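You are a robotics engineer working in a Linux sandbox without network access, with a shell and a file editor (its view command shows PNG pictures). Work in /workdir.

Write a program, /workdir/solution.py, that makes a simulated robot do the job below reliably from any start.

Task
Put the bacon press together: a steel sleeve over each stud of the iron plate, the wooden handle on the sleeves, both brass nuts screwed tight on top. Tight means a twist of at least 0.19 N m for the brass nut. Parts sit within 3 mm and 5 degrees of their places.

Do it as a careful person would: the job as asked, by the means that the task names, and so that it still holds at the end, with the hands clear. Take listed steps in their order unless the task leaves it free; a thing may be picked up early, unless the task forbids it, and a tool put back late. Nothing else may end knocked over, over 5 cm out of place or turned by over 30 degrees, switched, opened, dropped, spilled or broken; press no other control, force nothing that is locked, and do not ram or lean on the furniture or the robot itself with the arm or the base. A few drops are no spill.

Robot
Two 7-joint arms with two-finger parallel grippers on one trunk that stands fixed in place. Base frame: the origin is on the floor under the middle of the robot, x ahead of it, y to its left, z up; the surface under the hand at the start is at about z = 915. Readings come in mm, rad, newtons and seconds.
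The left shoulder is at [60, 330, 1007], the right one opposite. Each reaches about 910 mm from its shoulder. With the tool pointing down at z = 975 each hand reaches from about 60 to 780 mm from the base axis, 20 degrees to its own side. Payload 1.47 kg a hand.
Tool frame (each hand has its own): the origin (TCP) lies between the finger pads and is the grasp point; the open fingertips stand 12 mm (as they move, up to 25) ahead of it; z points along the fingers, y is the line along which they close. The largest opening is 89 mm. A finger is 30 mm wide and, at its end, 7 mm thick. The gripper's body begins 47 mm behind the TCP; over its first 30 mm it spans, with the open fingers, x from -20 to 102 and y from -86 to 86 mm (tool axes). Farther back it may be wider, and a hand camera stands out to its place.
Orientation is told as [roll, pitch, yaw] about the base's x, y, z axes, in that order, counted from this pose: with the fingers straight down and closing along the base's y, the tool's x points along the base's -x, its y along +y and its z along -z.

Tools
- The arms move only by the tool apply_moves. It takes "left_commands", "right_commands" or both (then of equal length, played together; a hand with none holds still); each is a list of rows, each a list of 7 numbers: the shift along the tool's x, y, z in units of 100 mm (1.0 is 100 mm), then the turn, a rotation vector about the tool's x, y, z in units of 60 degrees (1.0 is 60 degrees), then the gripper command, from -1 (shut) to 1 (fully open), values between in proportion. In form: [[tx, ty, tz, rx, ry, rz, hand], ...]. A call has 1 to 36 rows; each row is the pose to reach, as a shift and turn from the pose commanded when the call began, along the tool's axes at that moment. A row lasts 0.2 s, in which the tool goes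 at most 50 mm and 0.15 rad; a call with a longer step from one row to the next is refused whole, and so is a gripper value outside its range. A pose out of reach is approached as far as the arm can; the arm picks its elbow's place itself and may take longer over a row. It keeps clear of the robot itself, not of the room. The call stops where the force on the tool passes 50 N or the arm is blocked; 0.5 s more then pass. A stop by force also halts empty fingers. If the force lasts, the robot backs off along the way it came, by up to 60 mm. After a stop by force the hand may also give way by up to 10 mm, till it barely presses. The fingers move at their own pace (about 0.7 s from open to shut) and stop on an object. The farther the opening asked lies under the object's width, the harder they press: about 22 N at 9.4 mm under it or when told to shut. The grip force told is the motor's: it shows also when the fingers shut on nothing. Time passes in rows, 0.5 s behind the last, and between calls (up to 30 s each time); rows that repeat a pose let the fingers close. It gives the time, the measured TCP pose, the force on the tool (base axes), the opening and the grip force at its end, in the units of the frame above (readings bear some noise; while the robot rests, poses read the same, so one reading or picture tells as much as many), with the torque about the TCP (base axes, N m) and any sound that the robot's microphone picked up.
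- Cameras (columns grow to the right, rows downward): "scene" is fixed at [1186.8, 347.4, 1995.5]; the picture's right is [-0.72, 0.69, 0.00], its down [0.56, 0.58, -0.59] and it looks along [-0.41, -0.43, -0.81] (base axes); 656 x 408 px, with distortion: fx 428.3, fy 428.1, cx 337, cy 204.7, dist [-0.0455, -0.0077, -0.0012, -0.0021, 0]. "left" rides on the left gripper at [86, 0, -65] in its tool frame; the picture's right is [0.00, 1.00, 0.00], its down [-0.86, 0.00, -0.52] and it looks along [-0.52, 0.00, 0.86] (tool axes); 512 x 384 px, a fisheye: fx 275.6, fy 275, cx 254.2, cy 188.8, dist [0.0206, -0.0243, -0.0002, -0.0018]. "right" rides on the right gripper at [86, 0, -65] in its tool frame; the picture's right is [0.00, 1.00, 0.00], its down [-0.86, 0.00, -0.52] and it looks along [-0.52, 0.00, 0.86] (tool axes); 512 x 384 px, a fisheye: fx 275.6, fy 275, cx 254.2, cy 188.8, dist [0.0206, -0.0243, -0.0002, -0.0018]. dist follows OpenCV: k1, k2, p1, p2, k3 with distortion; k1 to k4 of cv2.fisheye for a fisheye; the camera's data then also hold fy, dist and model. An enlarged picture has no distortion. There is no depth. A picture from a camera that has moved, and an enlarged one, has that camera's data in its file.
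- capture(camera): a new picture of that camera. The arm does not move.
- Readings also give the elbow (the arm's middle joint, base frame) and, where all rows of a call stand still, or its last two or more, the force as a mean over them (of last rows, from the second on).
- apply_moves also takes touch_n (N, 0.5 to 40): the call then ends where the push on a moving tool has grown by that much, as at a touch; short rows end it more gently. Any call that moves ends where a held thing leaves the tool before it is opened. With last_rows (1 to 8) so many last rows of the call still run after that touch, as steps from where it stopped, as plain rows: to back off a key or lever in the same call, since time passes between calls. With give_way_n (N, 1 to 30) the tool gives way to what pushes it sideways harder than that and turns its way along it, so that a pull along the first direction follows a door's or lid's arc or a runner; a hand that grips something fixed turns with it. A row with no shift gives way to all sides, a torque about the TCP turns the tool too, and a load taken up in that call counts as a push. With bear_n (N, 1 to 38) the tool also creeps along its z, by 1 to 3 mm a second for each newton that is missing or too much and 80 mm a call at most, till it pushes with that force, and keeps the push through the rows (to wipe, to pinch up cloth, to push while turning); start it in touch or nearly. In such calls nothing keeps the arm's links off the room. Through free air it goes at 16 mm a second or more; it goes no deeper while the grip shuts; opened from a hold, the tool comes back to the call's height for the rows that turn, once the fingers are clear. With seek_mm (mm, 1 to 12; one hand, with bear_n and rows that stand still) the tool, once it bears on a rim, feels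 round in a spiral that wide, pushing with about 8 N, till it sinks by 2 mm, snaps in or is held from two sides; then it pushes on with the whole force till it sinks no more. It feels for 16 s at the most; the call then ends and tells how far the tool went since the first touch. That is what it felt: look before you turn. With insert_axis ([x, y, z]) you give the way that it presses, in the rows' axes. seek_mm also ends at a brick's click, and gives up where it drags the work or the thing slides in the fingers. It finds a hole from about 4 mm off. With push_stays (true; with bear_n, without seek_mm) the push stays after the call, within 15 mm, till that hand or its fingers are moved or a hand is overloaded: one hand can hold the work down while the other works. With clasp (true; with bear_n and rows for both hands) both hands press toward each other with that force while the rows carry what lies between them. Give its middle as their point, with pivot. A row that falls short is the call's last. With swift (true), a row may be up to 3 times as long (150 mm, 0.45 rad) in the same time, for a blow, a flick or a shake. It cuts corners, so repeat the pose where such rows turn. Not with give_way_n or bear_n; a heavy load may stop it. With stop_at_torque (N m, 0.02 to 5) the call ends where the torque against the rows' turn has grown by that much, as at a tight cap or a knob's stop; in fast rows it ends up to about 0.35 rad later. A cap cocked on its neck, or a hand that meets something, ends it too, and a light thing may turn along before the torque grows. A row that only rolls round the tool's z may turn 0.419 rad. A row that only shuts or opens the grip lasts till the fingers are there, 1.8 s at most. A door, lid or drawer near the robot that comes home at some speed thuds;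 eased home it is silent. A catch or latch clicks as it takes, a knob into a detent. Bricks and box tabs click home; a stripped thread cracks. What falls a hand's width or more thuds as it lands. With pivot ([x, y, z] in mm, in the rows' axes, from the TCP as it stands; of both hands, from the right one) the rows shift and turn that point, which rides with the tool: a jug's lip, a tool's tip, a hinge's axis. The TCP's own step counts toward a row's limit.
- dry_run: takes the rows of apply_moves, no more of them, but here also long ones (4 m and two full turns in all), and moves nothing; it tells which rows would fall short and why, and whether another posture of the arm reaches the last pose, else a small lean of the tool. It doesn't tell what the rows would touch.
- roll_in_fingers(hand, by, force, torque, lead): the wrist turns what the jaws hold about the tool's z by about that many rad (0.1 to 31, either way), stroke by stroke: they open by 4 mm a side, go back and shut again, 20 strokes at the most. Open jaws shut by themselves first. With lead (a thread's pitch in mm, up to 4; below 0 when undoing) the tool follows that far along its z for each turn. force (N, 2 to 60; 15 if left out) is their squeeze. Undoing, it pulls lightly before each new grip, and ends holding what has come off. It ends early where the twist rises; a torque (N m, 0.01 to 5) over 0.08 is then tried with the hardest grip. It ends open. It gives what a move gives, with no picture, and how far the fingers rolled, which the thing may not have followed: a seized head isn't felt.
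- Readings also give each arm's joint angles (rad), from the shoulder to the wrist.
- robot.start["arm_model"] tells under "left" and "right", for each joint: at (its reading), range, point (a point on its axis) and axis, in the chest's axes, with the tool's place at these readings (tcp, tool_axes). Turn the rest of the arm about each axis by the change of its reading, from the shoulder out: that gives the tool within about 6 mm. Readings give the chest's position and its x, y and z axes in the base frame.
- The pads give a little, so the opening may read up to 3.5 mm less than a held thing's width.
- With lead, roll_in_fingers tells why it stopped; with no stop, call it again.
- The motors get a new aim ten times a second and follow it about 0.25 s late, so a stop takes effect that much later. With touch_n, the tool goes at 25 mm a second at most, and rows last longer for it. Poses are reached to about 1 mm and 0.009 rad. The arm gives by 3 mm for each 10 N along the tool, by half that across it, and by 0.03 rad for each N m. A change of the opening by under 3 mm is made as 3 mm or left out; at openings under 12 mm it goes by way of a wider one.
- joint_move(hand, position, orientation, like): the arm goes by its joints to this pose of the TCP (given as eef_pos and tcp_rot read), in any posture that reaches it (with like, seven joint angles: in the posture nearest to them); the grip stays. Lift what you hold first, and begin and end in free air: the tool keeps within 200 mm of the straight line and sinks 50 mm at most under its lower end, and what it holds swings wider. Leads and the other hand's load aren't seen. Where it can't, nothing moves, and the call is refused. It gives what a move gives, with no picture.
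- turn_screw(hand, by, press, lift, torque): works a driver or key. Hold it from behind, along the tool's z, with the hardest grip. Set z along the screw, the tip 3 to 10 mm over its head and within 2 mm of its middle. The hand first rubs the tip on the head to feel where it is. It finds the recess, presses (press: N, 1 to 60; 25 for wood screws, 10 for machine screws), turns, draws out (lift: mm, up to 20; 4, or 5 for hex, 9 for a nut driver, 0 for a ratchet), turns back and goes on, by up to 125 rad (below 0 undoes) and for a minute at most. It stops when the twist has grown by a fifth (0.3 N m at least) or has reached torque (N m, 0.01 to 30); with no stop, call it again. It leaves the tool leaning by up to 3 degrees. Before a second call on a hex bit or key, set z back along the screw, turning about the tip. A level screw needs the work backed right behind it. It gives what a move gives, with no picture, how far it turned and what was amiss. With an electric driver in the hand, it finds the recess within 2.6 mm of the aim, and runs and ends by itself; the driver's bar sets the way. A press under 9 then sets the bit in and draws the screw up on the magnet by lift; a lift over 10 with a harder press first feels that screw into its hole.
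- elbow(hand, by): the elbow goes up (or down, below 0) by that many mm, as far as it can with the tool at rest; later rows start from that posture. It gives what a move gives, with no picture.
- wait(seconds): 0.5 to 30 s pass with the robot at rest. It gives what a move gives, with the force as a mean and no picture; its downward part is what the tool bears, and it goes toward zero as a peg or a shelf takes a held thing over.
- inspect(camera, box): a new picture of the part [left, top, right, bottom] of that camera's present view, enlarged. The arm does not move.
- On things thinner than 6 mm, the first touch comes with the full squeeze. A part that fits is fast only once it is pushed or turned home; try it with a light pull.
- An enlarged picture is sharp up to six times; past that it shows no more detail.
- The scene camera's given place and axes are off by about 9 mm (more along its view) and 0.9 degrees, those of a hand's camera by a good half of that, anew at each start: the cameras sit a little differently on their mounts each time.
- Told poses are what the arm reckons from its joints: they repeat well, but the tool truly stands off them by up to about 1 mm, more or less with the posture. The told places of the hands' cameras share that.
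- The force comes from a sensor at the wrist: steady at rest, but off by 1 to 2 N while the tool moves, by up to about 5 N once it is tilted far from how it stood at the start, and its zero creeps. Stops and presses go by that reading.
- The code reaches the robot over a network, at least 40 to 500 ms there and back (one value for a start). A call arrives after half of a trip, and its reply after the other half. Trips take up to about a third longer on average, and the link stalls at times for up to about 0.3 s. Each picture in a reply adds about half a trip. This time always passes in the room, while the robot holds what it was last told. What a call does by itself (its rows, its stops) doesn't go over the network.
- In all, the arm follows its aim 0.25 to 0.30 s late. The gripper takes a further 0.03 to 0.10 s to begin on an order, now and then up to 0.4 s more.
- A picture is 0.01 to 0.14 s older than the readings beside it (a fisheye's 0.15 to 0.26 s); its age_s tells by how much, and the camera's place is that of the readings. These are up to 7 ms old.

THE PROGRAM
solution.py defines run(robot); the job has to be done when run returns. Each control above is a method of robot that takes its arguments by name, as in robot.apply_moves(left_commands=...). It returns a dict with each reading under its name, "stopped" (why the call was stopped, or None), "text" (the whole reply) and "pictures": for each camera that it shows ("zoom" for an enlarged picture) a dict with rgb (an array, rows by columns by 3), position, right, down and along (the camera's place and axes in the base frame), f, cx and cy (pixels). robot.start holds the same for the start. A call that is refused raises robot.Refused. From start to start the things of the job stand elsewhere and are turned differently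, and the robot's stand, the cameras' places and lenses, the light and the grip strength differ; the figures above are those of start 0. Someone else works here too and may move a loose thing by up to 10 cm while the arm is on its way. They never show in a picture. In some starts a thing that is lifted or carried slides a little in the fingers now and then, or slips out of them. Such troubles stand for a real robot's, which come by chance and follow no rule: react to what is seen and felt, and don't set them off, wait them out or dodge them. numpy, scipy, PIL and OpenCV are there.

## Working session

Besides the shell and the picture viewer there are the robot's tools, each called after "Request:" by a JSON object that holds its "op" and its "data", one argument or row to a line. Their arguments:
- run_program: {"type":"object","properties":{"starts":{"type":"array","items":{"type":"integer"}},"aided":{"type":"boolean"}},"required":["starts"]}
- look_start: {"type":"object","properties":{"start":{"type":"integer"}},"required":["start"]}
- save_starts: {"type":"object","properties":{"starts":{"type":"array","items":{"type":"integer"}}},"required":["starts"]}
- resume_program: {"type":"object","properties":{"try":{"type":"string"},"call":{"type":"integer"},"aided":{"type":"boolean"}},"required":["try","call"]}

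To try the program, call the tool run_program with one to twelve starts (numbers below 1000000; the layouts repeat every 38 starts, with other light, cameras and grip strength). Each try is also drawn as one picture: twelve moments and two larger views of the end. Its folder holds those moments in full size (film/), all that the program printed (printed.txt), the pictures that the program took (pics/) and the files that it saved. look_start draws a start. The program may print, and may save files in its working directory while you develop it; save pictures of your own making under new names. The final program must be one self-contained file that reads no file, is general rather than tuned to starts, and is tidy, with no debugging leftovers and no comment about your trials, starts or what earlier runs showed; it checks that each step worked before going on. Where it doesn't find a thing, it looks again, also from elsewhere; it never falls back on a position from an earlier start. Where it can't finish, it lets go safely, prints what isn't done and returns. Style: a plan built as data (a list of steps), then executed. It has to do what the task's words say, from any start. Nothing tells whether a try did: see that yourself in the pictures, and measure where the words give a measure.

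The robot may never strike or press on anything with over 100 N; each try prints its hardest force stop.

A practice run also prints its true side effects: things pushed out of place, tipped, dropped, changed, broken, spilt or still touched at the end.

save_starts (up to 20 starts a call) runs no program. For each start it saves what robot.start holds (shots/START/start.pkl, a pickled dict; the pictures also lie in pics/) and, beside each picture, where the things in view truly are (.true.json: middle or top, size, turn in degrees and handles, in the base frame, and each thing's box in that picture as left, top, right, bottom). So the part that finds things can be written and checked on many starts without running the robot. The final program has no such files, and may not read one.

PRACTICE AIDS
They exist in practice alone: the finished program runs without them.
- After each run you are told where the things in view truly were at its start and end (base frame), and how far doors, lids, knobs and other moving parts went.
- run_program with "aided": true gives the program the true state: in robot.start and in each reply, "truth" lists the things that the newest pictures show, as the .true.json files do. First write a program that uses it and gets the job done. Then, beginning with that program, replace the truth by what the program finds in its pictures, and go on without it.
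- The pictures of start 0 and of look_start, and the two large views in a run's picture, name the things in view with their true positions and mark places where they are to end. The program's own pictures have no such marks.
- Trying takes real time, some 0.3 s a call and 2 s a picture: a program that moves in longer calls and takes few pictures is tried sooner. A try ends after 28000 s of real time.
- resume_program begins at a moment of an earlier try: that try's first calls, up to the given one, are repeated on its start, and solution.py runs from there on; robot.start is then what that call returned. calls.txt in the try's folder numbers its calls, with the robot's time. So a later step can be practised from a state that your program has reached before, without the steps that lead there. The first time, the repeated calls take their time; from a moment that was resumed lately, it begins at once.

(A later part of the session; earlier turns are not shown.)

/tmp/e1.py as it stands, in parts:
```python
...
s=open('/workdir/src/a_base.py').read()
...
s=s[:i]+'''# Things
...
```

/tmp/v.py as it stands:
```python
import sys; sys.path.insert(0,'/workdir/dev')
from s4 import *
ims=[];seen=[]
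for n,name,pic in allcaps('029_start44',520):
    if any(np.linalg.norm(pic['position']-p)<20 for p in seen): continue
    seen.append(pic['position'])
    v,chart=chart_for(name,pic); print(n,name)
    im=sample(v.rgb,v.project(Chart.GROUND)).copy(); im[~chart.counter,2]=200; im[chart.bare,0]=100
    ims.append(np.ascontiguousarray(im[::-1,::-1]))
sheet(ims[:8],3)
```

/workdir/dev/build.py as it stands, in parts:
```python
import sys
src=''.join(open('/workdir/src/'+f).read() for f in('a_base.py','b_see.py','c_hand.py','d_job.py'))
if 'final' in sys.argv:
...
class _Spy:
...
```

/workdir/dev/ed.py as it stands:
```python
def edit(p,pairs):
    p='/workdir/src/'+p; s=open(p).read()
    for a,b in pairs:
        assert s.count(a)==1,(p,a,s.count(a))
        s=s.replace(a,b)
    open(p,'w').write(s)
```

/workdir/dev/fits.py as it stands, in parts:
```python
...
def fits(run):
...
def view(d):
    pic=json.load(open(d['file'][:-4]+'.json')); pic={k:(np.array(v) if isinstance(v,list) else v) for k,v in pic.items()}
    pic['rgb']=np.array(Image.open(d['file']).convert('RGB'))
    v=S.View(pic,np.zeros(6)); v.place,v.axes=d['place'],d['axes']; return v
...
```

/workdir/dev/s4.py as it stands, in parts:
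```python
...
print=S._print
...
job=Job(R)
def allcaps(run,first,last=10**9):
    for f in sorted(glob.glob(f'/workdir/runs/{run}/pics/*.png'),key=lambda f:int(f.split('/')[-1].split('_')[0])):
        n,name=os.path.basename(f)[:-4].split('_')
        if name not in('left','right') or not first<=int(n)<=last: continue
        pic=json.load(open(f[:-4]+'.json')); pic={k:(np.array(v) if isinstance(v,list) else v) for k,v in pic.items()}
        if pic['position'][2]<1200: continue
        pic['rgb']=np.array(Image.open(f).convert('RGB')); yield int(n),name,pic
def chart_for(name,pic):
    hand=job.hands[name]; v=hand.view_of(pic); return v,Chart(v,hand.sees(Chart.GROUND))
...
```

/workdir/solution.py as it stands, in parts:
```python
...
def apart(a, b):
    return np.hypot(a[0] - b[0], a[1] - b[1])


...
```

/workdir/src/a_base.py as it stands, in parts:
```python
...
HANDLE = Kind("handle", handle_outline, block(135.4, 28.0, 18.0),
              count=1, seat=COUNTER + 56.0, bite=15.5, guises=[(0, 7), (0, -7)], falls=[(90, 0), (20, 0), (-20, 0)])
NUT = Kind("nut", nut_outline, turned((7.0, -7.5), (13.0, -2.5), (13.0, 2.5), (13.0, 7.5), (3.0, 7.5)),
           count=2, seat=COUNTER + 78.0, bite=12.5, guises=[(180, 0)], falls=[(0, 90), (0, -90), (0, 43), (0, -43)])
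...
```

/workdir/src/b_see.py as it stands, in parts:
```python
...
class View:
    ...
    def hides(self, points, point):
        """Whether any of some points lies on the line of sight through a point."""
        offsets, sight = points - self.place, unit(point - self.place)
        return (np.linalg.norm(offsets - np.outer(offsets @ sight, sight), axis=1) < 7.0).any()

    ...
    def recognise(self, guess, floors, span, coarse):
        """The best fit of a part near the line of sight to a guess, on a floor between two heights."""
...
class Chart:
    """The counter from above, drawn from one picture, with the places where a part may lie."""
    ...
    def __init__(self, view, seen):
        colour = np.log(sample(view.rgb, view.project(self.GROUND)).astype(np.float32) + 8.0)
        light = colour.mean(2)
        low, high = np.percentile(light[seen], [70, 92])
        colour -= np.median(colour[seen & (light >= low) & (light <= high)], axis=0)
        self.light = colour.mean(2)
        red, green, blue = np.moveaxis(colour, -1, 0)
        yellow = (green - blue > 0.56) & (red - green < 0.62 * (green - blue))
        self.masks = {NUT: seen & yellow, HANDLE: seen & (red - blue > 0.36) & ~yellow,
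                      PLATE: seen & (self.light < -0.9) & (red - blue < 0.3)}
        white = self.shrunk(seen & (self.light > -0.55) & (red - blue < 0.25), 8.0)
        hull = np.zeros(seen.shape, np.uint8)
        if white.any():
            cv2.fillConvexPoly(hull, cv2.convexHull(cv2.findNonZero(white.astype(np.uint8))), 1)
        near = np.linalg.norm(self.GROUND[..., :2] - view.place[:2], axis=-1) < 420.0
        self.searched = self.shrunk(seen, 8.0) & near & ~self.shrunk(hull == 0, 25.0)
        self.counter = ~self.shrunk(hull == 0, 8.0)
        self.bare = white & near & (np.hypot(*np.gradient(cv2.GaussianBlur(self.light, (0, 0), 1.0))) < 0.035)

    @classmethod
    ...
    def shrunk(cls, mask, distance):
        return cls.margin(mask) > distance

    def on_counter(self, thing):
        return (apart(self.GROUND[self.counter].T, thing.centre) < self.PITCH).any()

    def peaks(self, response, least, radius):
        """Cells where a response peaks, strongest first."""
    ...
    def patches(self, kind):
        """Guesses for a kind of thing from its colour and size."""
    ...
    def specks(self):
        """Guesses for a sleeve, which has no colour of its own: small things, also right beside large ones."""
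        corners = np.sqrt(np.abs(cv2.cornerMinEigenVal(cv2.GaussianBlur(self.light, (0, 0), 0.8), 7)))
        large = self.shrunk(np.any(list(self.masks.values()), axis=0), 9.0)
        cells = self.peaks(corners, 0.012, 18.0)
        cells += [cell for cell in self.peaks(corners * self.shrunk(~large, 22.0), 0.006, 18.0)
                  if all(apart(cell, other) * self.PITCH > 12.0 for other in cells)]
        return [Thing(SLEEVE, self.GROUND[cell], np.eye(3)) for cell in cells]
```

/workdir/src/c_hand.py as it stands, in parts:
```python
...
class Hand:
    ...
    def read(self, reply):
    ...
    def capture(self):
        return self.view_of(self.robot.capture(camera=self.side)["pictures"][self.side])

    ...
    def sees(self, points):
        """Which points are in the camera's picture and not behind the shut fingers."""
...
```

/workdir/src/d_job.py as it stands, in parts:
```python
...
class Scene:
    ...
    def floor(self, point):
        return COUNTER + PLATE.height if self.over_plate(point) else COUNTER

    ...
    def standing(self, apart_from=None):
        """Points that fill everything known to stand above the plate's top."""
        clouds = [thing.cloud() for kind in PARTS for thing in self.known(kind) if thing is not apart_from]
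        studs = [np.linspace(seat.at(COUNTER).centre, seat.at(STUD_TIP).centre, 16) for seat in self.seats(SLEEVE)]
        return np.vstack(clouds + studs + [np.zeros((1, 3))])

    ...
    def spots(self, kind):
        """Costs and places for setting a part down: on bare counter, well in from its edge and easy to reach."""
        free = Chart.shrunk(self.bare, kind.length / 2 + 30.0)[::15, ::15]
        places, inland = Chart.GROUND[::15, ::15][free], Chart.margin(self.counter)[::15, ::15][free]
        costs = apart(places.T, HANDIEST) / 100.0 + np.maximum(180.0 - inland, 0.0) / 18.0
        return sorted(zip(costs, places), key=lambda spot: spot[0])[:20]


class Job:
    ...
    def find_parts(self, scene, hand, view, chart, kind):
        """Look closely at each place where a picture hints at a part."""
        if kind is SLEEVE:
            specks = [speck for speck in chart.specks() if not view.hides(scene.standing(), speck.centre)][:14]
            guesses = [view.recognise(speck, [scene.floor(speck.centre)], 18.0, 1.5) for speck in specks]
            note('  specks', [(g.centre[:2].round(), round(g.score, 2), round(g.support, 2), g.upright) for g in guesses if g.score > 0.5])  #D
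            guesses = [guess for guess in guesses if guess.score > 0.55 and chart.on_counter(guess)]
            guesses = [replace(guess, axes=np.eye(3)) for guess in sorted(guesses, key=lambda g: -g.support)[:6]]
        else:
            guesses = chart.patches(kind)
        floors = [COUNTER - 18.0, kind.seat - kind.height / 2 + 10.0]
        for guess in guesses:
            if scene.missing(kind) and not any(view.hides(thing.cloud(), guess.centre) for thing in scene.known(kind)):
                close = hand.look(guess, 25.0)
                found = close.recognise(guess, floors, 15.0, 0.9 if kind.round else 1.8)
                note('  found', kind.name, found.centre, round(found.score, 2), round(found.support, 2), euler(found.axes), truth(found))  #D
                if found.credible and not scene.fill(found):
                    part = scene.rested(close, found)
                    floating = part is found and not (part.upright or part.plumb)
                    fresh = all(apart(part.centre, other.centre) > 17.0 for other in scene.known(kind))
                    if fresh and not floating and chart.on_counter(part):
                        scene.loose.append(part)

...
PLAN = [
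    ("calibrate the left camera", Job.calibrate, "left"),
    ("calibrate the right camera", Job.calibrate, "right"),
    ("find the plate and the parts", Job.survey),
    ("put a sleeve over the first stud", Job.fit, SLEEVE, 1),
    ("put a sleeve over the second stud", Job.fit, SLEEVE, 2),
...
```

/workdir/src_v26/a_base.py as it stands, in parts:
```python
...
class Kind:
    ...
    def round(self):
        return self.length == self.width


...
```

View /tmp/a.png

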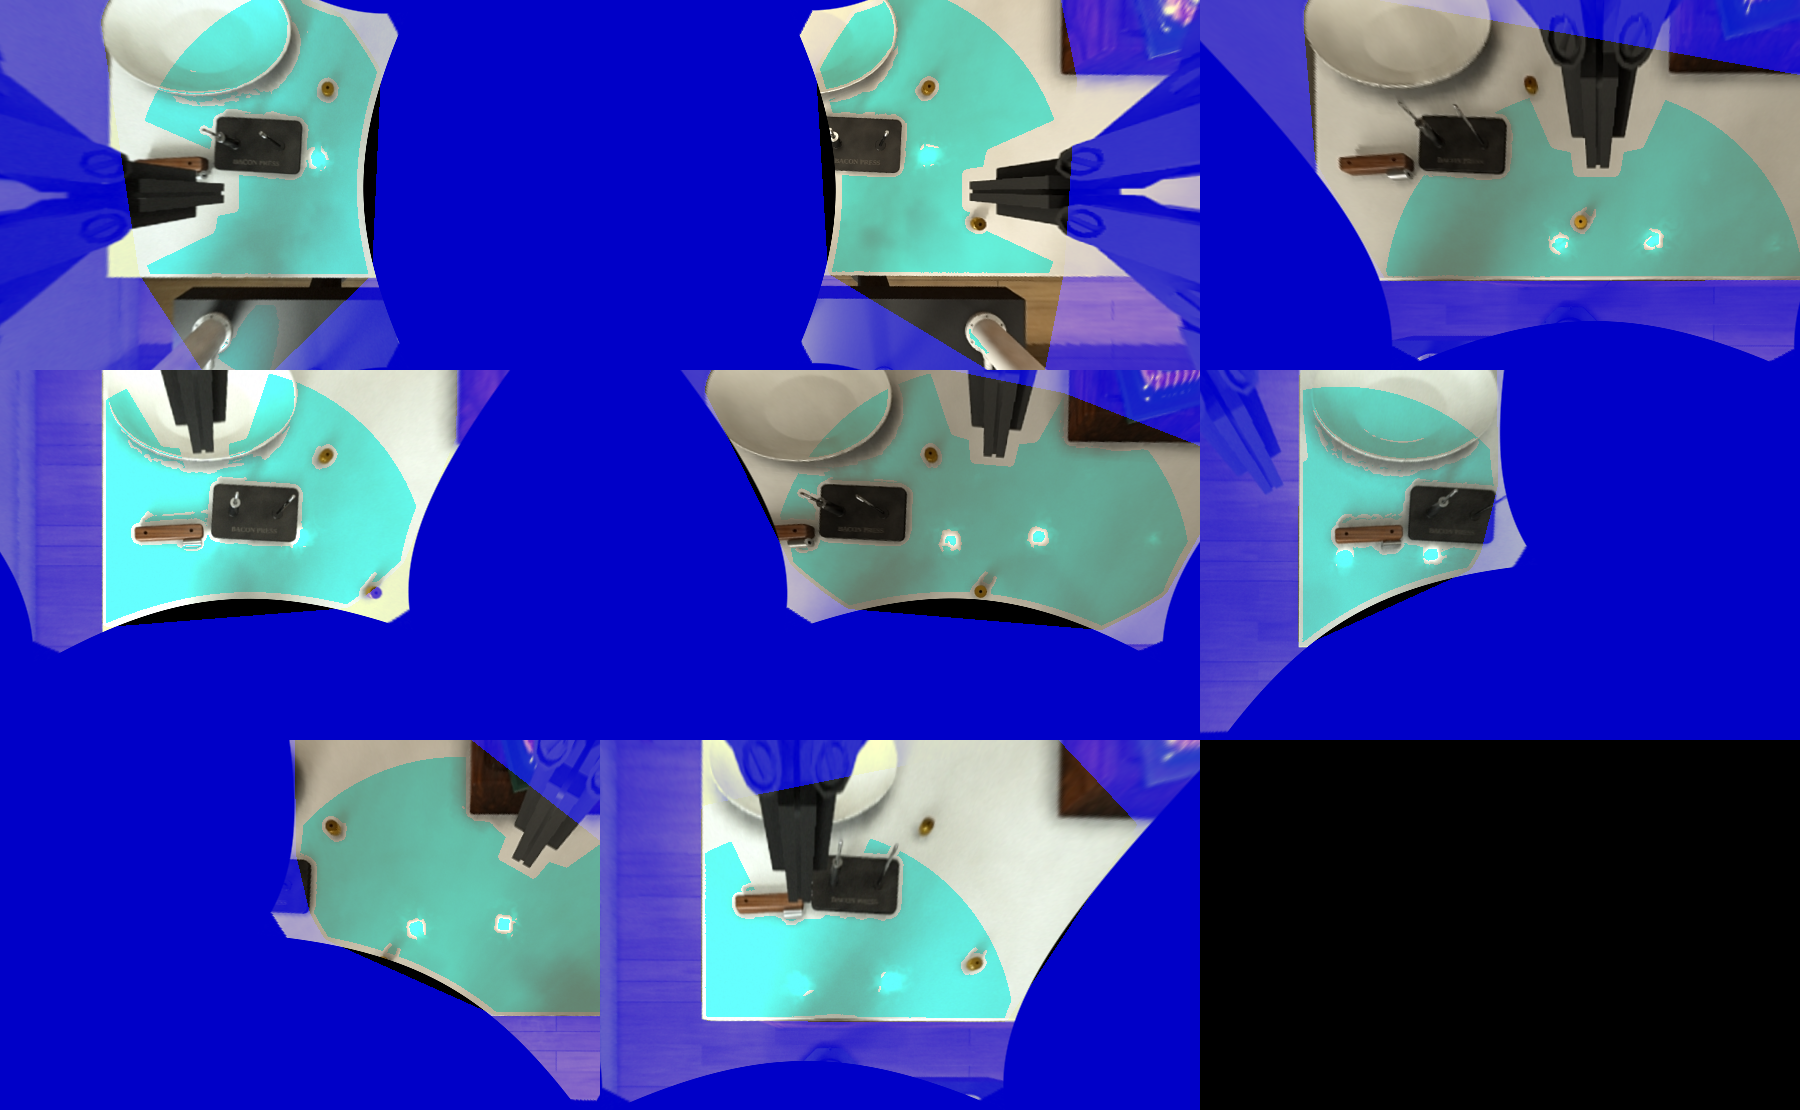

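```bash
cd /workdir; cp -r src src_v29; cp solution.py /tmp/sol_old.py; python - <<'E'
import sys; sys.path.insert(0,'dev')
from ed import edit
edit('b_see.py',[
("""        white = self.shrunk(seen & (self.light > -0.55) & (red - blue < 0.25), 8.0)
""","""        white = self.mainland(self.shrunk(seen & (self.light > -0.55) & (red - blue < 0.25), 8.0))
"""),
("""        self.bare = white & near & (np.hypot(*np.gradient(cv2.GaussianBlur(self.light, (0, 0), 1.0))) < 0.035)
""","""        even = np.hypot(*np.gradient(cv2.GaussianBlur(self.light, (0, 0), 1.0))) < 0.035
        self.bare = self.mainland(self.shrunk(white & near & even, 4.0))

    @staticmethod
    def mainland(mask):
        \"\"\"A region without its islands.\"\"\"
        labels = cv2.connectedComponents(mask.astype(np.uint8))[1]
        areas = np.bincount(labels[mask], minlength=1)
        return (areas > 0.5 * areas.max())[labels]
"""),
("""        cells = self.peaks(corners, 0.012, 18.0)
        cells += [cell for cell in self.peaks(corners * self.shrunk(~large, 22.0), 0.006, 18.0)
                  if all(apart(cell, other) * self.PITCH > 12.0 for other in cells)]
""","""        beside = self.shrunk(~large, 22.0) & ~self.shrunk(~large, 36.0)
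        cells = self.peaks(corners, 0.012, 18.0)[:26] + self.peaks(corners * beside, 0.006, 18.0)[:10]
"""),
])
edit('d_job.py',[
("""            specks = [speck for speck in chart.specks() if not view.hides(scene.standing(), speck.centre)][:14]
            guesses = [view.recognise(speck, [scene.floor(speck.centre)], 18.0, 1.5) for speck in specks]
""","""            guesses = [view.recognise(speck, [scene.floor(speck.centre)], 18.0, 1.5) for speck in chart.specks()]
"""),
("""            guesses = [guess for guess in guesses if guess.score > 0.55 and chart.on_counter(guess)]
""","""            guesses = [guess for guess in guesses if guess.score > 0.55 and chart.on_counter(guess)
                       and not view.hides(scene.standing(), guess.centre)]
"""),
("kind.length / 2 + 30.0)[::15, ::15]","kind.length / 2 + 26.0)[::15, ::15]"),
])
E
python dev/build.py; cd /tmp; python /workdir/dev/s4.py 029_start44 552,211 200; python /tmp/v.py
```

```text
201 left [ 484.  163. 1235.] 36
     3 [576. 216.] [562.48 209.91 924.  ] 0.4 0.07 [-137   90    0]
     28 [544. 226.] [562.64 209.7  924.  ] 0.38 0.07 [-137   90    0]
226 left [ 304.  191. 1254.] 36
240 right [ 303. -190. 1254.] 36
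268 right [ 484. -163. 1234.] 36
     5 [576. 208.] [556.08 197.46 924.  ] 0.98 0.51 [-85  90   0]
284 left [ 520.  -86. 1213.] 36
301 right [ 520.   86. 1215.] 31
315 left [ 444.  317. 1234.] 36
     1 [576. 214.] [565.46 223.43 933.  ] 0.64 -0.1 [0 0 0]
     27 [546. 198.] [552.44 217.17 924.  ] 0.69 0.1 [-95  90   0]
     28 [542. 232.] [552.01 216.75 924.  ] 0.78 0.21 [-97  90   0]
325 right [ 445. -317. 1233.] 20
526 left
540 right
562 right
572 left
583 right
683 left
692 right
704 left
```

View /tmp/a.png

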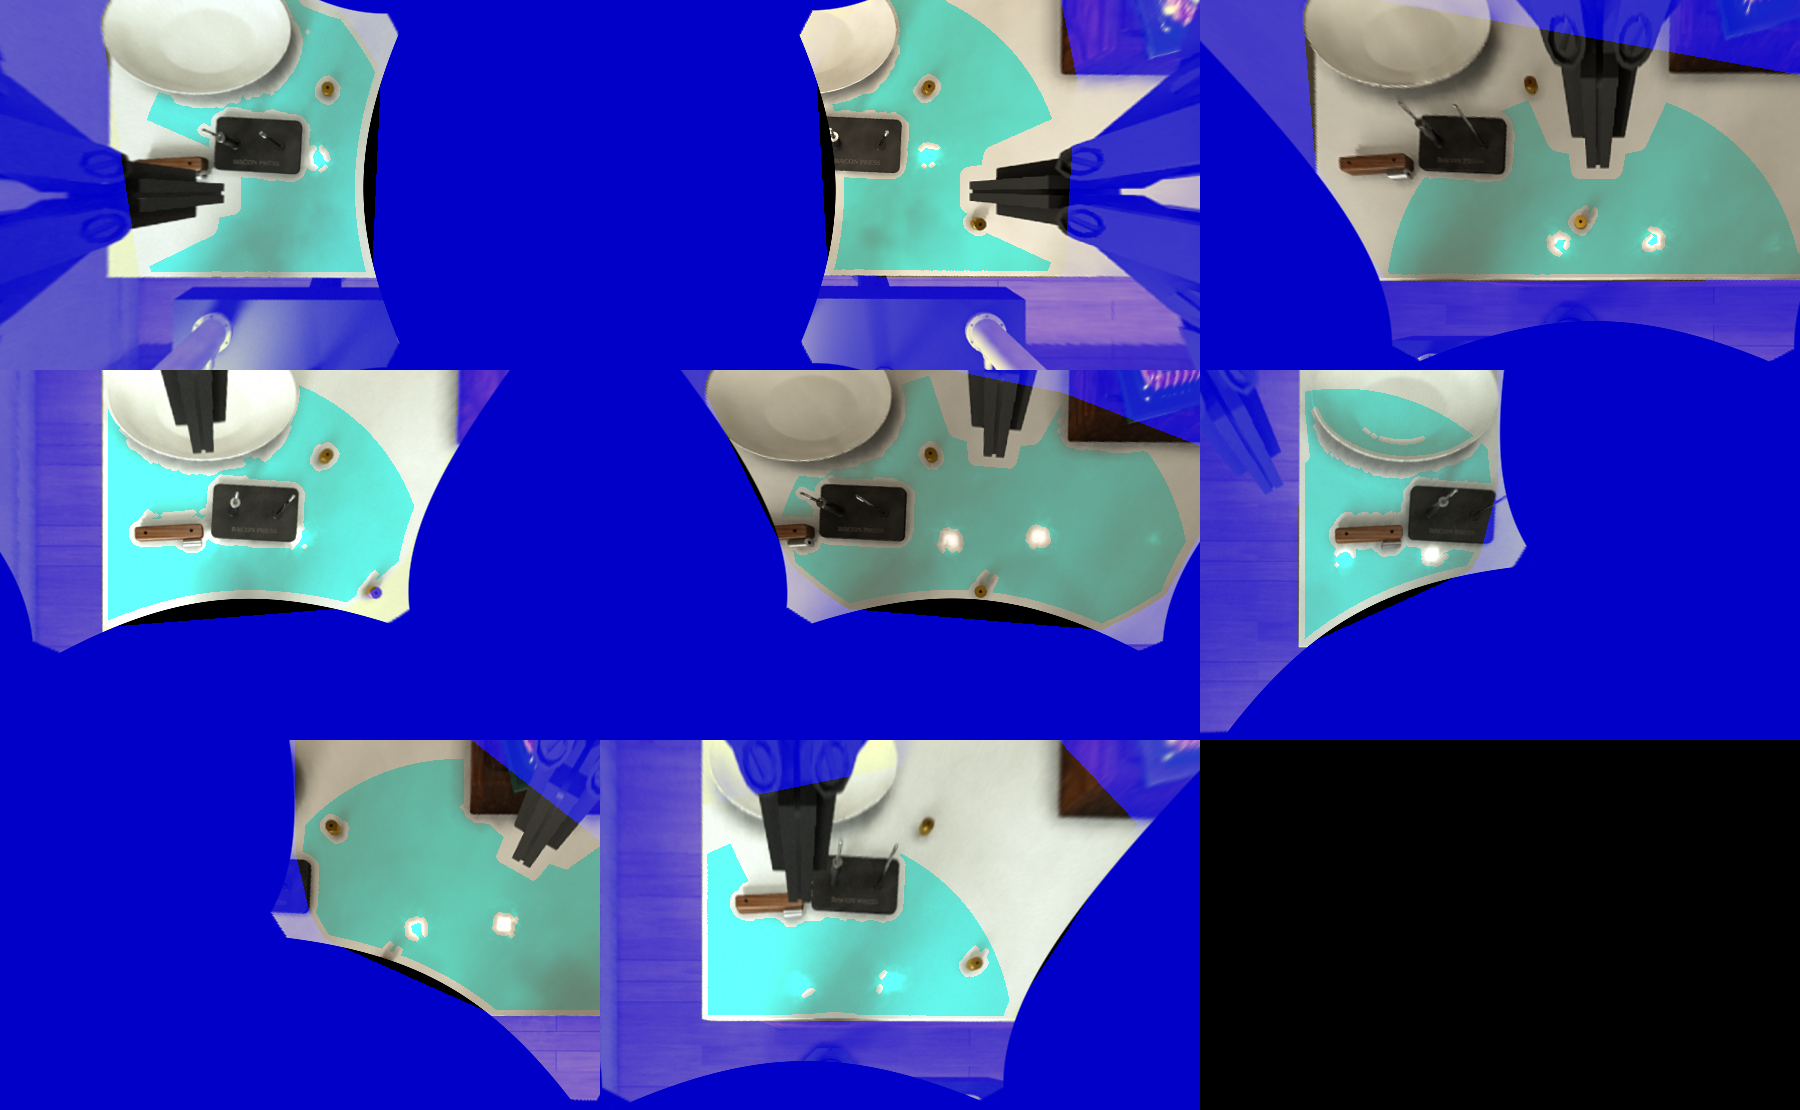

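```bash
cat > /tmp/r.py <<'E'
import sys,time; sys.path.insert(0,'/workdir/dev'); sys.path.insert(0,'/tmp')
from s4 import *
import sol_old as O
cnt={}
for dd in sorted(glob.glob('/workdir/runs/02[589]_start*')):
    run=dd.split('/')[-1]; F=fits(run)
    first=next((d['n'] for d in F if d['by'] in('gauge',)),10**9)
    T={}
    for d in F:
        if d['n'] is not None and d['n']<first-3:
            for t in d['truth']: T[(t['name'],round(t['centre'][0]/8),round(t['centre'][1]/8))]=t
    for n,name,pic in allcaps(run,1,first-4):
        v,ch=chart_for(name,pic); old=O.Chart(v,job.hands[name].sees(Chart.GROUND))
        G={'sleeve':(old.specks()[:22],ch.specks()),'nut':(old.patches(O.NUT),ch.patches(NUT)),'handle':(old.patches(O.HANDLE),ch.patches(HANDLE))}
        for t in T.values():
            for k,(a,b) in G.items():
                if k in t['name']:
                    r=tuple(any(apart(g.centre,t['centre'])<22 for g in L) for L in(a,b))
                    cnt[k,r]=cnt.get((k,r),0)+1
                    if r==(True,False): print(run,n,k,t['centre'])
print(cnt)
E
cd /tmp; time python /tmp/r.py
```

```text
{('sleeve', (True, True)): 732, ('handle', (True, True)): 141, ('nut', (False, False)): 874, ('sleeve', (False, False)): 668, ('handle', (False, False)): 449, ('nut', (True, True)): 230, ('sleeve', (False, True)): 17}
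real	3m17.191s
user	2m59.415s
sys	0m7.560s
```

```bash
cd /workdir; ls runs/029_start44/pics | grep -v 'zoom\|json' | sort -n | tr '\n' ' ' | cut -c1-1500; echo; sed -n '195,262p' runs/029_start44/calls.txt | tr '\n' ';'; grep -n 'CHAOS\|PRINT' runs/029_start51/log.txt | cut -c1-200
```

```text
000_left.png 000_right.png 000_scene.png 009_left.png 044_right.png 077_left.png 091_right.png 100_left.png 116_left.png 126_left.png 140_right.png 152_left.png 174_left.png 190_right.png 201_left.png 217_left.png 226_left.png 240_right.png 252_left.png 268_right.png 284_left.png 301_right.png 315_left.png 325_right.png 349_left.png 365_right.png 376_left.png 389_right.png 403_left.png 419_right.png 433_left.png 443_right.png 479_left.png 494_right.png 504_left.png 515_right.png 526_left.png 540_right.png 562_right.png 572_left.png 583_right.png 597_left.png 611_right.png 626_left.png 638_right.png 654_left.png 668_right.png 683_left.png 692_right.png 704_left.png 714_right.png 724_left.png 736_right.png 748_left.png 762_right.png 776_left.png 786_right.png 794_left.png 805_right.png 816_left.png 828_right.png 844_left.png 858_right.png 870_left.png 881_right.png 894_left.png 904_right.png 

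195 406.7 s apply_moves;196 409.3 s joint_move;197 411.8 s apply_moves;198 414.1 s apply_moves;199 415.1 s joint_move;200 418.7 s apply_moves;201 418.9 s capture;202 419.7 s inspect;203 420.2 s inspect;204 424.2 s inspect;205 427.8 s inspect;206 432.1 s apply_moves;207 435.0 s joint_move;208 437.4 s apply_moves;209 439.8 s apply_moves;210 440.7 s joint_move;211 444.1 s apply_moves;212 444.4 s capture;213 445.2 s inspect;214 447.4 s inspect;215 448.2 s inspect;216 448.8 s inspect;217 452.9 s inspect;218 456.4 s inspect;219 459.8 s inspect;220 465.8 s apply_moves;221 469.2 s joint_move;222 471.6 s apply_moves;223 474.1 s apply_moves;224 475.1 s joint_move;225 478.6 s apply_moves;226 478.9 s capture;227 479.3 s inspect;228 479.7 s inspect;229 483.8 s inspect;230 487.6 s inspect;231 491.0 s inspect;232 494.6 s inspect;233 498.6 s inspect;234 502.6 s inspect;235 508.1 s apply_moves;236 510.8 s joint_move;237 513.3 s apply_moves;238 515.7 s apply_moves;239 516.7 s joint_move;240 519.0 s apply_moves;241 519.3 s capture;242 519.7 s inspect;243 520.3 s inspect;244 524.8 s inspect;245 528.6 s inspect;246 532.0 s inspect;247 535.5 s inspect;248 539.0 s inspect;249 542.5 s inspect;250 547.8 s apply_moves;251 548.8 s joint_move;252 551.1 s apply_moves;253 553.6 s apply_moves;254 554.5 s joint_move;255 556.9 s apply_moves;256 557.1 s capture;257 557.5 s inspect;258 561.4 s inspect;259 564.9 s inspect;260 568.4 s inspect;261 571.9 s inspect;262 575.1 s inspect;117: 512 CHAOS drop sleeve [ 555.57  -25.51 1024.53] seat [529.75 -91.97 944.  ]
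119: 516 CHAOS now [('sleeve', [527.0, 1.0, 944.0], 0), ('sleeve', [554.0, -24.0, 942.0], 0)]
120: 516 PRINT put a sleeve over the second stud: chaos
196: 802 CHAOS drop handle [ 491.98   62.41 1014.21] seat [528.67 -48.05 971.  ]
198: 807 CHAOS now [('handle', [488.0, 63.0, 931.0], 6)]
199: 807 PRINT put the handle on the sleeves: chaos
311:1202 CHAOS drop nut [ 522.48   29.62 1013.77] seat [526.57  -2.36 993.  ]
314:1207 CHAOS now [('ss nut', [649.0, 72.0, 928.0], 90), ('ss nut', [627.0, -201.0, 922.0], 0)]
315:1207 PRINT put the first nut on: chaos
360:1365 CHAOS drop nut [ 597.03 -174.63 1014.04] seat [530.5  -91.72 993.  ]
363:1370 CHAOS now [('ss nut', [624.0, 35.0, 928.0], 90), ('ss nut', [615.0, -336.0, 928.0], 90)]
364:1370 PRINT put the first nut on: chaos
500:1903 PRINT put the second nut on: the left arm cannot rise
504:1909 PRINT letting go: the left arm cannot rise
507:1912 PRINT put the second nut on: the left arm cannot rise
511:1918 PRINT letting go: the left arm cannot rise
514:1921 PRINT put the second nut on: the left arm cannot rise
518:1927 PRINT letting go: the left arm cannot rise
521:1930 PRINT put the second nut on: the left arm cannot rise
525:1935 PRINT letting go: the left arm cannot rise
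528:1939 PRINT put the second nut on: the left arm cannot rise
532:1946 PRINT letting go: the left arm cannot rise
535:1949 PRINT put the second nut on: the left arm cannot rise
539:1956 PRINT letting go: the left arm cannot rise
543:1960 PRINT take the hands clear: the left arm cannot rise
547:1966 PRINT letting go: the left arm cannot rise
550:1970 PRINT take the hands clear: the left arm cannot rise
554:1976 PRINT letting go: the left arm cannot rise
557:1979 PRINT take the hands clear: the left arm cannot rise
561:1984 PRINT letting go: the left arm cannot rise
564:1988 PRINT take the hands clear: the left arm cannot rise
568:1994 PRINT letting go: the left arm cannot rise
571:1999 PRINT take the hands clear: the left arm cannot rise
575:2004 PRINT letting go: the left arm cannot rise
578:2008 PRINT take the hands clear: the left arm cannot rise
582:2014 PRINT letting go: the left arm cannot rise
583:2014 PRINT Not done: put the second nut on
```

```bash
cd /workdir; cat > dev/skip.py <<'E'
import re as _re
def _known(job,side):
    hand=job.hands[side]; v=_CAL[side]
    hand.fix=np.r_[v[0],np.radians(v[1])]; hand.mount=np.array(v[2]); hand.bias=np.array(v[3]); hand.read(job.robot.start)
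PLAN[:2]=[('known left',_known,'left'),('known right',_known,'right')]
E
cat > dev/mkskip.py <<'E'
import sys,re
L=open(f'/workdir/runs/{sys.argv[1]}/log.txt').read().splitlines(); C={}
for l in L:
    if ' calibrated ' in l:
        a=[[float(x) for x in g.split()] for g in re.findall(r'\[(.*?)\]',l)]
        C[l.split()[2]]=a[1:]
open('/tmp/skip.py','w').write(f'_CAL={C!r}\n'+open('/workdir/dev/skip.py').read()+'\n'+'\n'.join(sys.argv[2:])+'\n')
E
python dev/mkskip.py 029_start44 'PLAN[:]=PLAN[:6]'; cat /tmp/skip.py; python dev/build.py /tmp/skip.py; grep -n capture runs/029_start51/calls.txt | tr '\n' ';'; grep -v ' mv ' runs/029_start51/log.txt | grep -n 'CHAOS now\|ready\|plate' | wc -l
```

```text
_CAL={'left': [[-2.42, -0.26, -3.84], [0.3, -0.18, -0.3], [86.65, 0.05, -64.46], [-1.74, 0.17, 0.0]], 'right': [[0.85, 1.99, -4.33], [0.35, 0.34, 0.01], [86.44, 0.0, -64.45], [0.92, -0.07, 0.0]]}
import re as _re
def _known(job,side):
    hand=job.hands[side]; v=_CAL[side]
    hand.fix=np.r_[v[0],np.radians(v[1])]; hand.mount=np.array(v[2]); hand.bias=np.array(v[3]); hand.read(job.robot.start)
PLAN[:2]=[('known left',_known,'left'),('known right',_known,'right')]

PLAN[:]=PLAN[:6]
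7:7 13.8 s capture;34:34 63.7 s capture;65:65 126.5 s capture;76:76 151.8 s capture;83:83 165.4 s capture;118:118 239.6 s capture;126:126 255.6 s capture;137:137 280.7 s capture;146:146 301.7 s capture;187:187 387.5 s capture;195:195 402.4 s capture;205:205 420.6 s capture;212:212 434.3 s capture;236:236 497.8 s capture;245:245 513.8 s capture;254:254 530.5 s capture;293:293 614.0 s capture;301:301 630.3 s capture;311:311 652.7 s capture;320:320 667.2 s capture;338:338 701.6 s capture;347:347 720.2 s capture;357:357 742.6 s capture;382:382 815.8 s capture;393:393 839.4 s capture;434:434 935.4 s capture;443:443 957.8 s capture;88
```

Request:
{"op": "resume_program", "data": {
  "try": "029_start44",
  "call": 180,
  "aided": true
}}

```text
start 44: the program crashed; ended at 369 s after 0 calls; force stops 0; side effects: none; picture: runs/030_start44/film.png
truly, at the start (base frame, mm): cast iron press plate middle [615.0, 84.0, 954.0], turned -93.0 degrees; steel sleeve middle [473.0, 244.0, 933.0], turned -47.0 degrees; steel sleeve middle [509.0, 171.0, 933.0], turned -162.0 degrees; wooden press handle middle [572.0, 257.0, 924.0], turned -88.0 degrees; brass nut middle [729.0, -59.0, 922.0], turned 78.0 degrees; brass nut middle [452.0, -159.0, 922.0], turned -34.0 degrees
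truly, at the end (base frame, mm): cast iron press plate middle [615.0, 84.0, 954.0], turned -93.0 degrees; steel sleeve middle [552.0, 211.0, 923.0], turned 4.0 degrees; steel sleeve middle [518.0, 154.0, 923.0], turned 168.0 degrees; wooden press handle middle [572.0, 257.0, 924.0], turned -87.0 degrees; brass nut middle [729.0, -59.0, 922.0], turned 78.0 degrees; brass nut middle [452.0, -159.0, 922.0], turned -34.0 degrees; serving platter middle [830.0, 190.0, 929.0], turned -90.0 degrees
Traceback (most recent call last):
  File "solution.py", line 1369, in run
    _run(_Spy(robot))
    ~~~~^^^^^^^^^^^^^
  File "solution.py", line 1315, in run
    job, undone = Job(robot), list(PLAN)
                  ~~~^^^^^^^
  File "solution.py", line 898, in __init__
    self.hands = {side: Hand(robot, side) for side in ("left", "right")}
                        ~~~~^^^^^^^^^^^^^
  File "solution.py", line 492, in __init__
    self.lens = robot.start["pictures"][side]
                ~~~~~~~~~~~~~~~~~~~~~~~^^^^^^
KeyError: 'right'
```

```bash
cd /workdir; cat >> dev/skip.py <<'E'
_spyinit=_Spy.__init__
def _init(s,r):
    _spyinit(s,r); a=s.capture(camera='left'); b=s.capture(camera='right')
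    s.start=dict(r.start); s.start.update({k:v for k,v in b.items() if k!='pictures'}); s.start['pictures']={**a['pictures'],**b['pictures']}
_Spy.__init__=_init
E
python dev/mkskip.py 029_start44 'PLAN[:]=PLAN[:6]'; python dev/build.py /tmp/skip.py
```

```text
(no output)
```

Request:
{"op": "resume_program", "data": {
  "try": "029_start44",
  "call": 180,
  "aided": true
}}

```text
start 44: the program ran to its end; ended at 2692 s after 756 calls; force stops 0; side effects: none; picture: runs/031_start44/film.png
truly, at the start (base frame, mm): cast iron press plate middle [615.0, 84.0, 954.0], turned -93.0 degrees; steel sleeve middle [473.0, 244.0, 933.0], turned -47.0 degrees; steel sleeve middle [509.0, 171.0, 933.0], turned -162.0 degrees; wooden press handle middle [572.0, 257.0, 924.0], turned -88.0 degrees; brass nut middle [729.0, -59.0, 922.0], turned 78.0 degrees; brass nut middle [452.0, -159.0, 922.0], turned -34.0 degrees
truly, at the end (base frame, mm): cast iron press plate middle [615.0, 84.0, 954.0], turned -93.0 degrees; steel sleeve middle [552.0, 211.0, 923.0], turned 4.0 degrees; steel sleeve middle [617.0, 128.0, 944.0], turned -136.0 degrees; wooden press handle middle [572.0, 257.0, 924.0], turned -87.0 degrees; brass nut middle [729.0, -59.0, 922.0], turned 78.0 degrees; brass nut middle [452.0, -159.0, 922.0], turned -34.0 degrees
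put a sleeve over the second stud: no sleeve is in sight and within reach
put a sleeve over the second stud: no sleeve is in sight and within reach
put a sleeve over the second stud: no sleeve is in sight and within reach
put a sleeve over the second stud: no sleeve is in sight and within reach
put a sleeve over the second stud: no sleeve is in sight and within reach
put a sleeve over the second stud: no sleeve is in sight and within reach
Not done: put a sleeve over the second stud; put the handle on the sleeves
```

```bash
cd /workdir; grep -v ' mv \| ready\| seat ' runs/031_start44/log.txt | cut -c1-330 | sed -n 1,75p
```

```text
   3 == known left
   3 == known right
   3 == find the plate and the parts
  13   plate [613.21  82.68 919.  ] 1.85 1.01
  19   found handle [578.51 286.7  912.57] 0.85 -0.04 [ 0  0 94] ('TRUE', array([  6.51,  29.7 , -11.43]), 0, -87.0)
  23   found nut [ 456.37 -170.58  910.88] 2.16 1.45 [0 0 0] ('TRUE', array([  4.37, -11.58, -11.12]), 0, -34.0)
  32   specks [(array([340., 369.]), 0.51, -0.09, True), (array([640.,   5.]), 0.54, -0.03, False), (array([574., 306.]), 0.98, -0.03, False), (array([ 441., -138.]), 0.77, 0.24, True), (array([566.,  15.]), 0.61, -0.05, False), (array([614.,  23.]), 0.6, 0.18, False), (array([475., 404.]), 0.63, -0.09, False), (array([475., 404
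  44   found sleeve [646.11   3.16 899.75] 1.26 0.12 [  2 -63  85] ('TRUE', array([ 128.11, -150.84,  -23.25]), 90, 168.0)
  51   found sleeve [569.62 307.11 923.44] 0.67 -0.04 [  0 -67 111] ('TRUE', array([17.62, 96.11,  0.44]), 90, 4.0)
  58   found sleeve [713.77  13.51 897.37] 0.84 0.01 [-64  90   0] ('TRUE', array([ 195.77, -140.49,  -25.63]), 90, 168.0)
  65   found sleeve [560.91  22.48 924.94] 1.0 0.11 [-87  90   0] ('TRUE', array([  42.91, -131.52,    1.94]), 90, 168.0)
  92   specks [(array([516., 151.]), 1.12, 0.69, False), (array([ 444., -161.]), 1.17, 0.63, True), (array([319., 112.]), 0.59, -0.03, False), (array([ 354., -553.]), 0.85, -0.13, False), (array([ 354., -524.]), 0.82, -0.15, False), (array([ 316., -127.]), 0.71, -0.15, False), (array([ 458., -162.]), 0.55, 0.11, False), (array([
 104   found sleeve [519.4  156.66 921.22] 1.82 1.15 [-78  90   0] ('TRUE', array([ 1.4 ,  2.66, -1.78]), 90, 168.0)
 111   found sleeve [ 348.54 -541.26  923.97] 0.26 -0.06 [0 0 0] ('TRUE', array([-169.46, -695.26,    0.97]), 90, 168.0)
 118   found sleeve [ 357.34 -532.22  915.21] 0.82 -0.05 [-177   90    0] ('TRUE', array([-160.66, -686.22,   -7.79]), 90, 168.0)
 125   found sleeve [337.18  19.47 975.25] 0.32 -0.06 [0 0 0] ('TRUE', array([-180.82, -134.53,   52.25]), 90, 168.0)
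 149   found handle [571.31 257.01 923.45] 2.16 1.67 [ 0  0 93] ('TRUE', array([-0.69,  0.01, -0.55]), 0, -87.0)
 153   found nut [730.34 -60.84 918.93] 2.22 1.57 [0 0 0] ('TRUE', array([ 1.34, -1.84, -3.07]), 0, 78.0)
 162   specks [(array([563., 293.]), 0.69, -0.11, True), (array([572., 195.]), 0.62, 0.02, True), (array([634.,  11.]), 0.64, -0.02, False), (array([711., -44.]), 0.88, 0.26, True), (array([559.,  -6.]), 0.53, 0.09, False), (array([570., 152.]), 0.73, 0.09, False), (array([646., 147.]), 0.62, 0.12, False), (array([529., 150.]), 
 174   found sleeve [566.38 -13.85 936.2 ] 0.7 0.06 [  0 -67  83] ('TRUE', array([  48.38, -167.85,   13.2 ]), 90, 168.0)
 181   found sleeve [651.59 152.17 915.65] 0.67 0.02 [-88  90   0] ('TRUE', array([ 99.59, -58.83,  -7.35]), 90, 4.0)
 188   found sleeve [573.61 164.4  921.96] 0.39 -0.05 [0 0 0] ('TRUE', array([ 21.61, -46.6 ,  -1.04]), 90, 4.0)
 195   found sleeve [770.58 368.62 941.02] 0.68 -0.03 [  0 -67 162] ('TRUE', array([218.58, 157.62,  18.02]), 90, 4.0)
 222   specks [(array([553., 208.]), 1.03, 0.57, False), (array([ 782., -345.]), 0.54, -0.2, False), (array([518., 152.]), 1.22, 0.81, False), (array([622., 192.]), 0.86, 0.05, False), (array([ 456., -160.]), 1.66, 1.46, True), (array([630.,  93.]), 0.72, -0.08, False), (array([556., 207.]), 0.85, 0.31, False), (array([645., 143
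 233   found sleeve [551.82 188.85 899.58] 1.07 0.46 [-156   90    0] ('TRUE', array([ -0.18, -22.15, -23.42]), 90, 4.0)
 239   found sleeve [ 569.46 -278.36  918.77] 0.36 0.11 [-50  90   0] ('TRUE', array([  51.46, -432.36,   -4.23]), 90, 168.0)
 246   found sleeve [636.85 117.73 946.84] 0.84 0.02 [ 0 67  3] ('TRUE', array([118.85, -36.27,  23.84]), 90, 168.0)
 253   found sleeve [613.59 216.84 904.81] 0.83 0.04 [12 90  0] ('TRUE', array([ 61.59,   5.84, -18.19]), 90, 4.0)
 260   found sleeve [607.42 196.17 923.71] 0.78 0.01 [12 90  0] ('TRUE', array([ 55.42, -14.83,   0.71]), 90, 4.0)
 267   found sleeve [640.19  56.92 936.19] 0.71 -0.02 [ 0 67 -1] ('TRUE', array([122.19, -97.08,  13.19]), 90, 168.0)
 293   specks [(array([332., -67.]), 0.89, -0.1, False), (array([648., 152.]), 0.86, 0.18, False), (array([713., -61.]), 1.1, 0.5, True), (array([659., 172.]), 0.88, 0.11, False), (array([580., 145.]), 0.92, -0.01, False), (array([586., -41.]), 0.54, 0.08, False), (array([895.,  11.]), 0.62, -0.06, False), (array([336.,  -7.]), 
 305   found sleeve [643.6  133.92 936.73] 0.7 0.02 [ 0 67  4] ('TRUE', array([ 91.6 , -77.08,  13.73]), 90, 4.0)
 312   found sleeve [659.92 185.25 917.69] 0.83 0.0 [  0 -67 155] ('TRUE', array([107.92, -25.75,  -5.31]), 90, 4.0)
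 319   found sleeve [618.4  187.41 917.54] 0.78 -0.03 [ 4 90  0] ('TRUE', array([ 66.4 , -23.59,  -5.46]), 90, 4.0)
 327   found sleeve [568.29 144.69 926.52] 0.39 -0.04 [0 0 0] ('TRUE', array([50.29, -9.31,  3.52]), 90, 168.0)
 334   found sleeve [870.23   2.25 938.05] 0.55 -0.02 [-109   90    0] ('TRUE', array([ 318.23, -208.75,   15.05]), 90, 4.0)
 357   specks [(array([335.,  44.]), 0.82, -0.12, False), (array([325.,  75.]), 0.55, -0.08, False), (array([715., -47.]), 1.01, 0.36, True), (array([ 330., -244.]), 0.87, -0.17, False), (array([592., -60.]), 0.55, 0.15, False), (array([593., -55.]), 0.51, 0.07, False), (array([595., -58.]), 0.51, 0.07, False), (array([325.,  75
 390   specks [(array([566., 217.]), 0.61, -0.09, True), (array([570., 306.]), 0.92, -0.08, False), (array([624., -26.]), 0.56, -0.03, False), (array([516., 155.]), 0.87, 0.26, False), (array([640., 165.]), 0.66, 0.01, False), (array([516., 155.]), 0.88, 0.29, False), (array([693., 416.]), 0.61, 0.15, False), (array([565.,  30.]
 404   found sleeve [634.07 168.19 958.89] 0.83 0.02 [  0 -67  69] ('TRUE', array([ 82.07, -42.81,  35.89]), 90, 4.0)
 411   found sleeve [574.12  11.47 922.94] 1.01 0.04 [-177   90    0] ('TRUE', array([  56.12, -142.53,   -0.06]), 90, 168.0)
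 419   found sleeve [662.   111.12 932.43] 0.73 -0.02 [-44  90   0] ('TRUE', array([110.  , -99.88,   9.43]), 90, 4.0)
 450   specks [(array([ 779., -346.]), 0.75, -0.1, False), (array([708., -76.]), 0.84, 0.18, True), (array([ 535., -403.]), 0.52, 0.13, False), (array([ 787., -379.]), 0.53, 0.15, False), (array([612.,  10.]), 0.68, -0.01, False), (array([ 530., -228.]), 0.62, 0.27, False), (array([ 530., -228.]), 0.62, 0.28, False), (array([708
 461   found sleeve [ 504.81 -246.81  989.05] 0.27 0.04 [0 0 0] ('TRUE', array([ -13.19, -400.81,   66.05]), 90, 168.0)
 470   found sleeve [ 525.57 -220.64  907.73] 0.38 0.14 [-165   90    0] ('TRUE', array([   7.57, -374.64,  -15.27]), 90, 168.0)
 478   found sleeve [671.08 -18.61 930.77] 0.76 -0.01 [-153   90    0] ('TRUE', array([ 153.08, -172.61,    7.77]), 90, 168.0)
 487   found sleeve [ 784.49 -355.86  907.5 ] 1.01 0.11 [-93  90   0] ('TRUE', array([ 266.49, -509.86,  -15.5 ]), 90, 168.0)
 495   found sleeve [ 769.17 -354.96  923.13] 0.99 0.15 [-93  90   0] ('TRUE', array([ 251.17, -508.96,    0.13]), 90, 168.0)
 495 survey [('plate', array([613.21,  82.68, 919.  ]), 1.85, True), ('nut', array([ 451.14, -158.48,  922.5 ]), 2.16, True), ('sleeve', array([517.59, 153.78, 924.  ]), 1.82, False), ('handle', array([571.15, 256.84, 924.  ]), 2.16, True), ('nut', array([727.53, -58.33, 922.5 ]), 2.22, True)] filled []
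 495 == put a sleeve over the first stud
 495 choose sleeve cost 14.6 left [517.59 153.78 924.  ] tool [  0 -14  78] held [-1.   0.  22.5] open 36 -> [520.   -60.   934.48] [  0 -12  90] tool [ 0 64 90]
 517  hover [517.02 154.2  923.42] [-78  90   0] 1.91 1.25 ('TRUE', array([-0.98,  0.2 ,  0.42]), 90, 168.0)
 556  set down [-0.24  0.3   0.81]
 574   plate [613.05  82.81 919.  ] 1.84 0.97
 581   found handle [580.43 287.42 910.56] 0.81 -0.14 [ 0  0 93] ('TRUE', array([  8.43,  30.42, -13.44]), 0, -87.0)
 587   found nut [ 454.28 -165.56  915.33] 2.21 1.46 [0 0 0] ('TRUE', array([ 2.28, -6.56, -6.67]), 0, -34.0)
 597   specks [(array([654.,   3.]), 0.5, -0.14, False), (array([519., -56.]), 1.23, 0.88, True), (array([574., 306.]), 0.98, 0.03, False), (array([ 441., -136.]), 0.85, 0.31, True), (array([565.,  17.]), 0.58, -0.06, False), (array([519., -56.]), 1.23, 0.89, True), (array([392., 404.]), 0.71, -0.08, False), (array([474., 405.])
 605   found sleeve [521.55 -57.25 931.39] 1.7 1.06 [0 0 0] ('TRUE', array([-0.45, -1.25, -1.61]), 0, -157.0)
 610   found sleeve [584.15 315.08 903.79] 0.76 0.05 [  0 -67 108] ('TRUE', array([ 32.15, 104.08, -19.21]), 90, 4.0)
 619   found sleeve [569.29  16.78 914.05] 0.94 0.05 [-87  90   0] ('TRUE', array([ 47.29,  72.78, -18.95]), 0, -157.0)
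 626   found sleeve [355.91 396.54 899.14] 0.9 -0.03 [-171   90    0] ('TRUE', array([-196.09,  185.54,  -23.86]), 90, 4.0)
 661   specks [(array([522., -57.]), 1.26, 0.84, True), (array([ 444., -161.]), 1.15, 0.65, True), (array([352., 190.]), 0.81, -0.21, False), (array([312.,  10.]), 0.54, -0.08, False), (array([ 356., -521.]), 0.85, -0.14, False), (array([ 465., -168.]), 0.54, 0.01, False), (array([352., 191.]), 0.81, -0.2, False), (array([352., 
 676   found sleeve [ 357.01 -527.85  918.01] 0.81 -0.02 [-177   90    0] ('TRUE', array([-164.99, -471.85,  -14.99]), 0, -157.0)
 683   found sleeve [353.84 245.25 914.23] 1.01 0.03 [-3 90  0] ('TRUE', array([-198.16,   34.25,   -8.77]), 90, 4.0)
 692   found sleeve [353.24 202.02 921.68] 0.94 0.02 [-3 90  0] ('TRUE', array([-198.76,   -8.98,   -1.32]), 90, 4.0)
 701   found sleeve [352.59 200.98 928.  ] 0.98 0.05 [-3 90  0] ('TRUE', array([-199.41,  -10.02,    5.  ]), 90, 4.0)
 732   found handle [571.29 257.09 923.9 ] 2.13 1.63 [ 0  0 93] ('TRUE', array([-0.71,  0.09, -0.1 ]), 0, -87.0)
 737   found nut [730.13 -60.27 919.54] 2.24 1.62 [0 0 0] ('TRUE', array([ 1.13, -1.27, -2.46]), 0, 78.0)
 751   specks [(array([520., -56.]), 1.07, 0.57, True), (array([563., 293.]), 0.66, -0.11, True), (array([635.,  12.]), 0.61, -0.07, False), (array([569., 199.]), 0.77, 0.03, False), (array([710., -43.]), 0.91, 0.35, True), (array([558.,  -6.]), 0.51, 0.06, False), (array([649., 147.]), 0.64, 0.11, False), (array([520., -56.]), 
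 764   found sleeve [657.07 152.31 912.47] 0.78 -0.0 [-85  90   0] ('TRUE', array([105.07, -58.69, -10.53]), 90, 4.0)
 771   found sleeve [570.58 -20.27 904.12] 0.51 0.06 [ 0 67  9] ('TRUE', array([ 48.58,  35.73, -28.88]), 0, -157.0)
 779   found sleeve [568.25  18.23 916.36] 0.7 0.03 [-88  90   0] ('TRUE', array([ 46.25,  74.23, -16.64]), 0, -157.0)
 816   specks [(array([522., -57.]), 1.31, 0.77, True), (array([650., 153.]), 0.8, 0.18, False), (array([553., 208.]), 1.05, 0.6, False), (array([ 782., -345.]), 0.6, -0.15, False), (array([556., 208.]), 0.88, 0.36, False), (array([ 456., -160.]), 1.64, 1.4, True), (array([645., 142.]), 0.85, 0.24, False), (array([629.,  92.]), 
 829   found sleeve [641.03 138.81 940.11] 0.67 0.1 [ 8 90  0] ('TRUE', array([ 89.03, -72.19,  17.11]), 90, 4.0)
 838   found sleeve [657.79 173.53 907.11] 0.68 0.1 [11 90  0] ('TRUE', array([105.79, -37.47, -15.89]), 90, 4.0)
 845   found sleeve [603.84 184.66 933.92] 0.83 0.05 [12 90  0] ('TRUE', array([ 51.84, -26.34,  10.92]), 90, 4.0)
```

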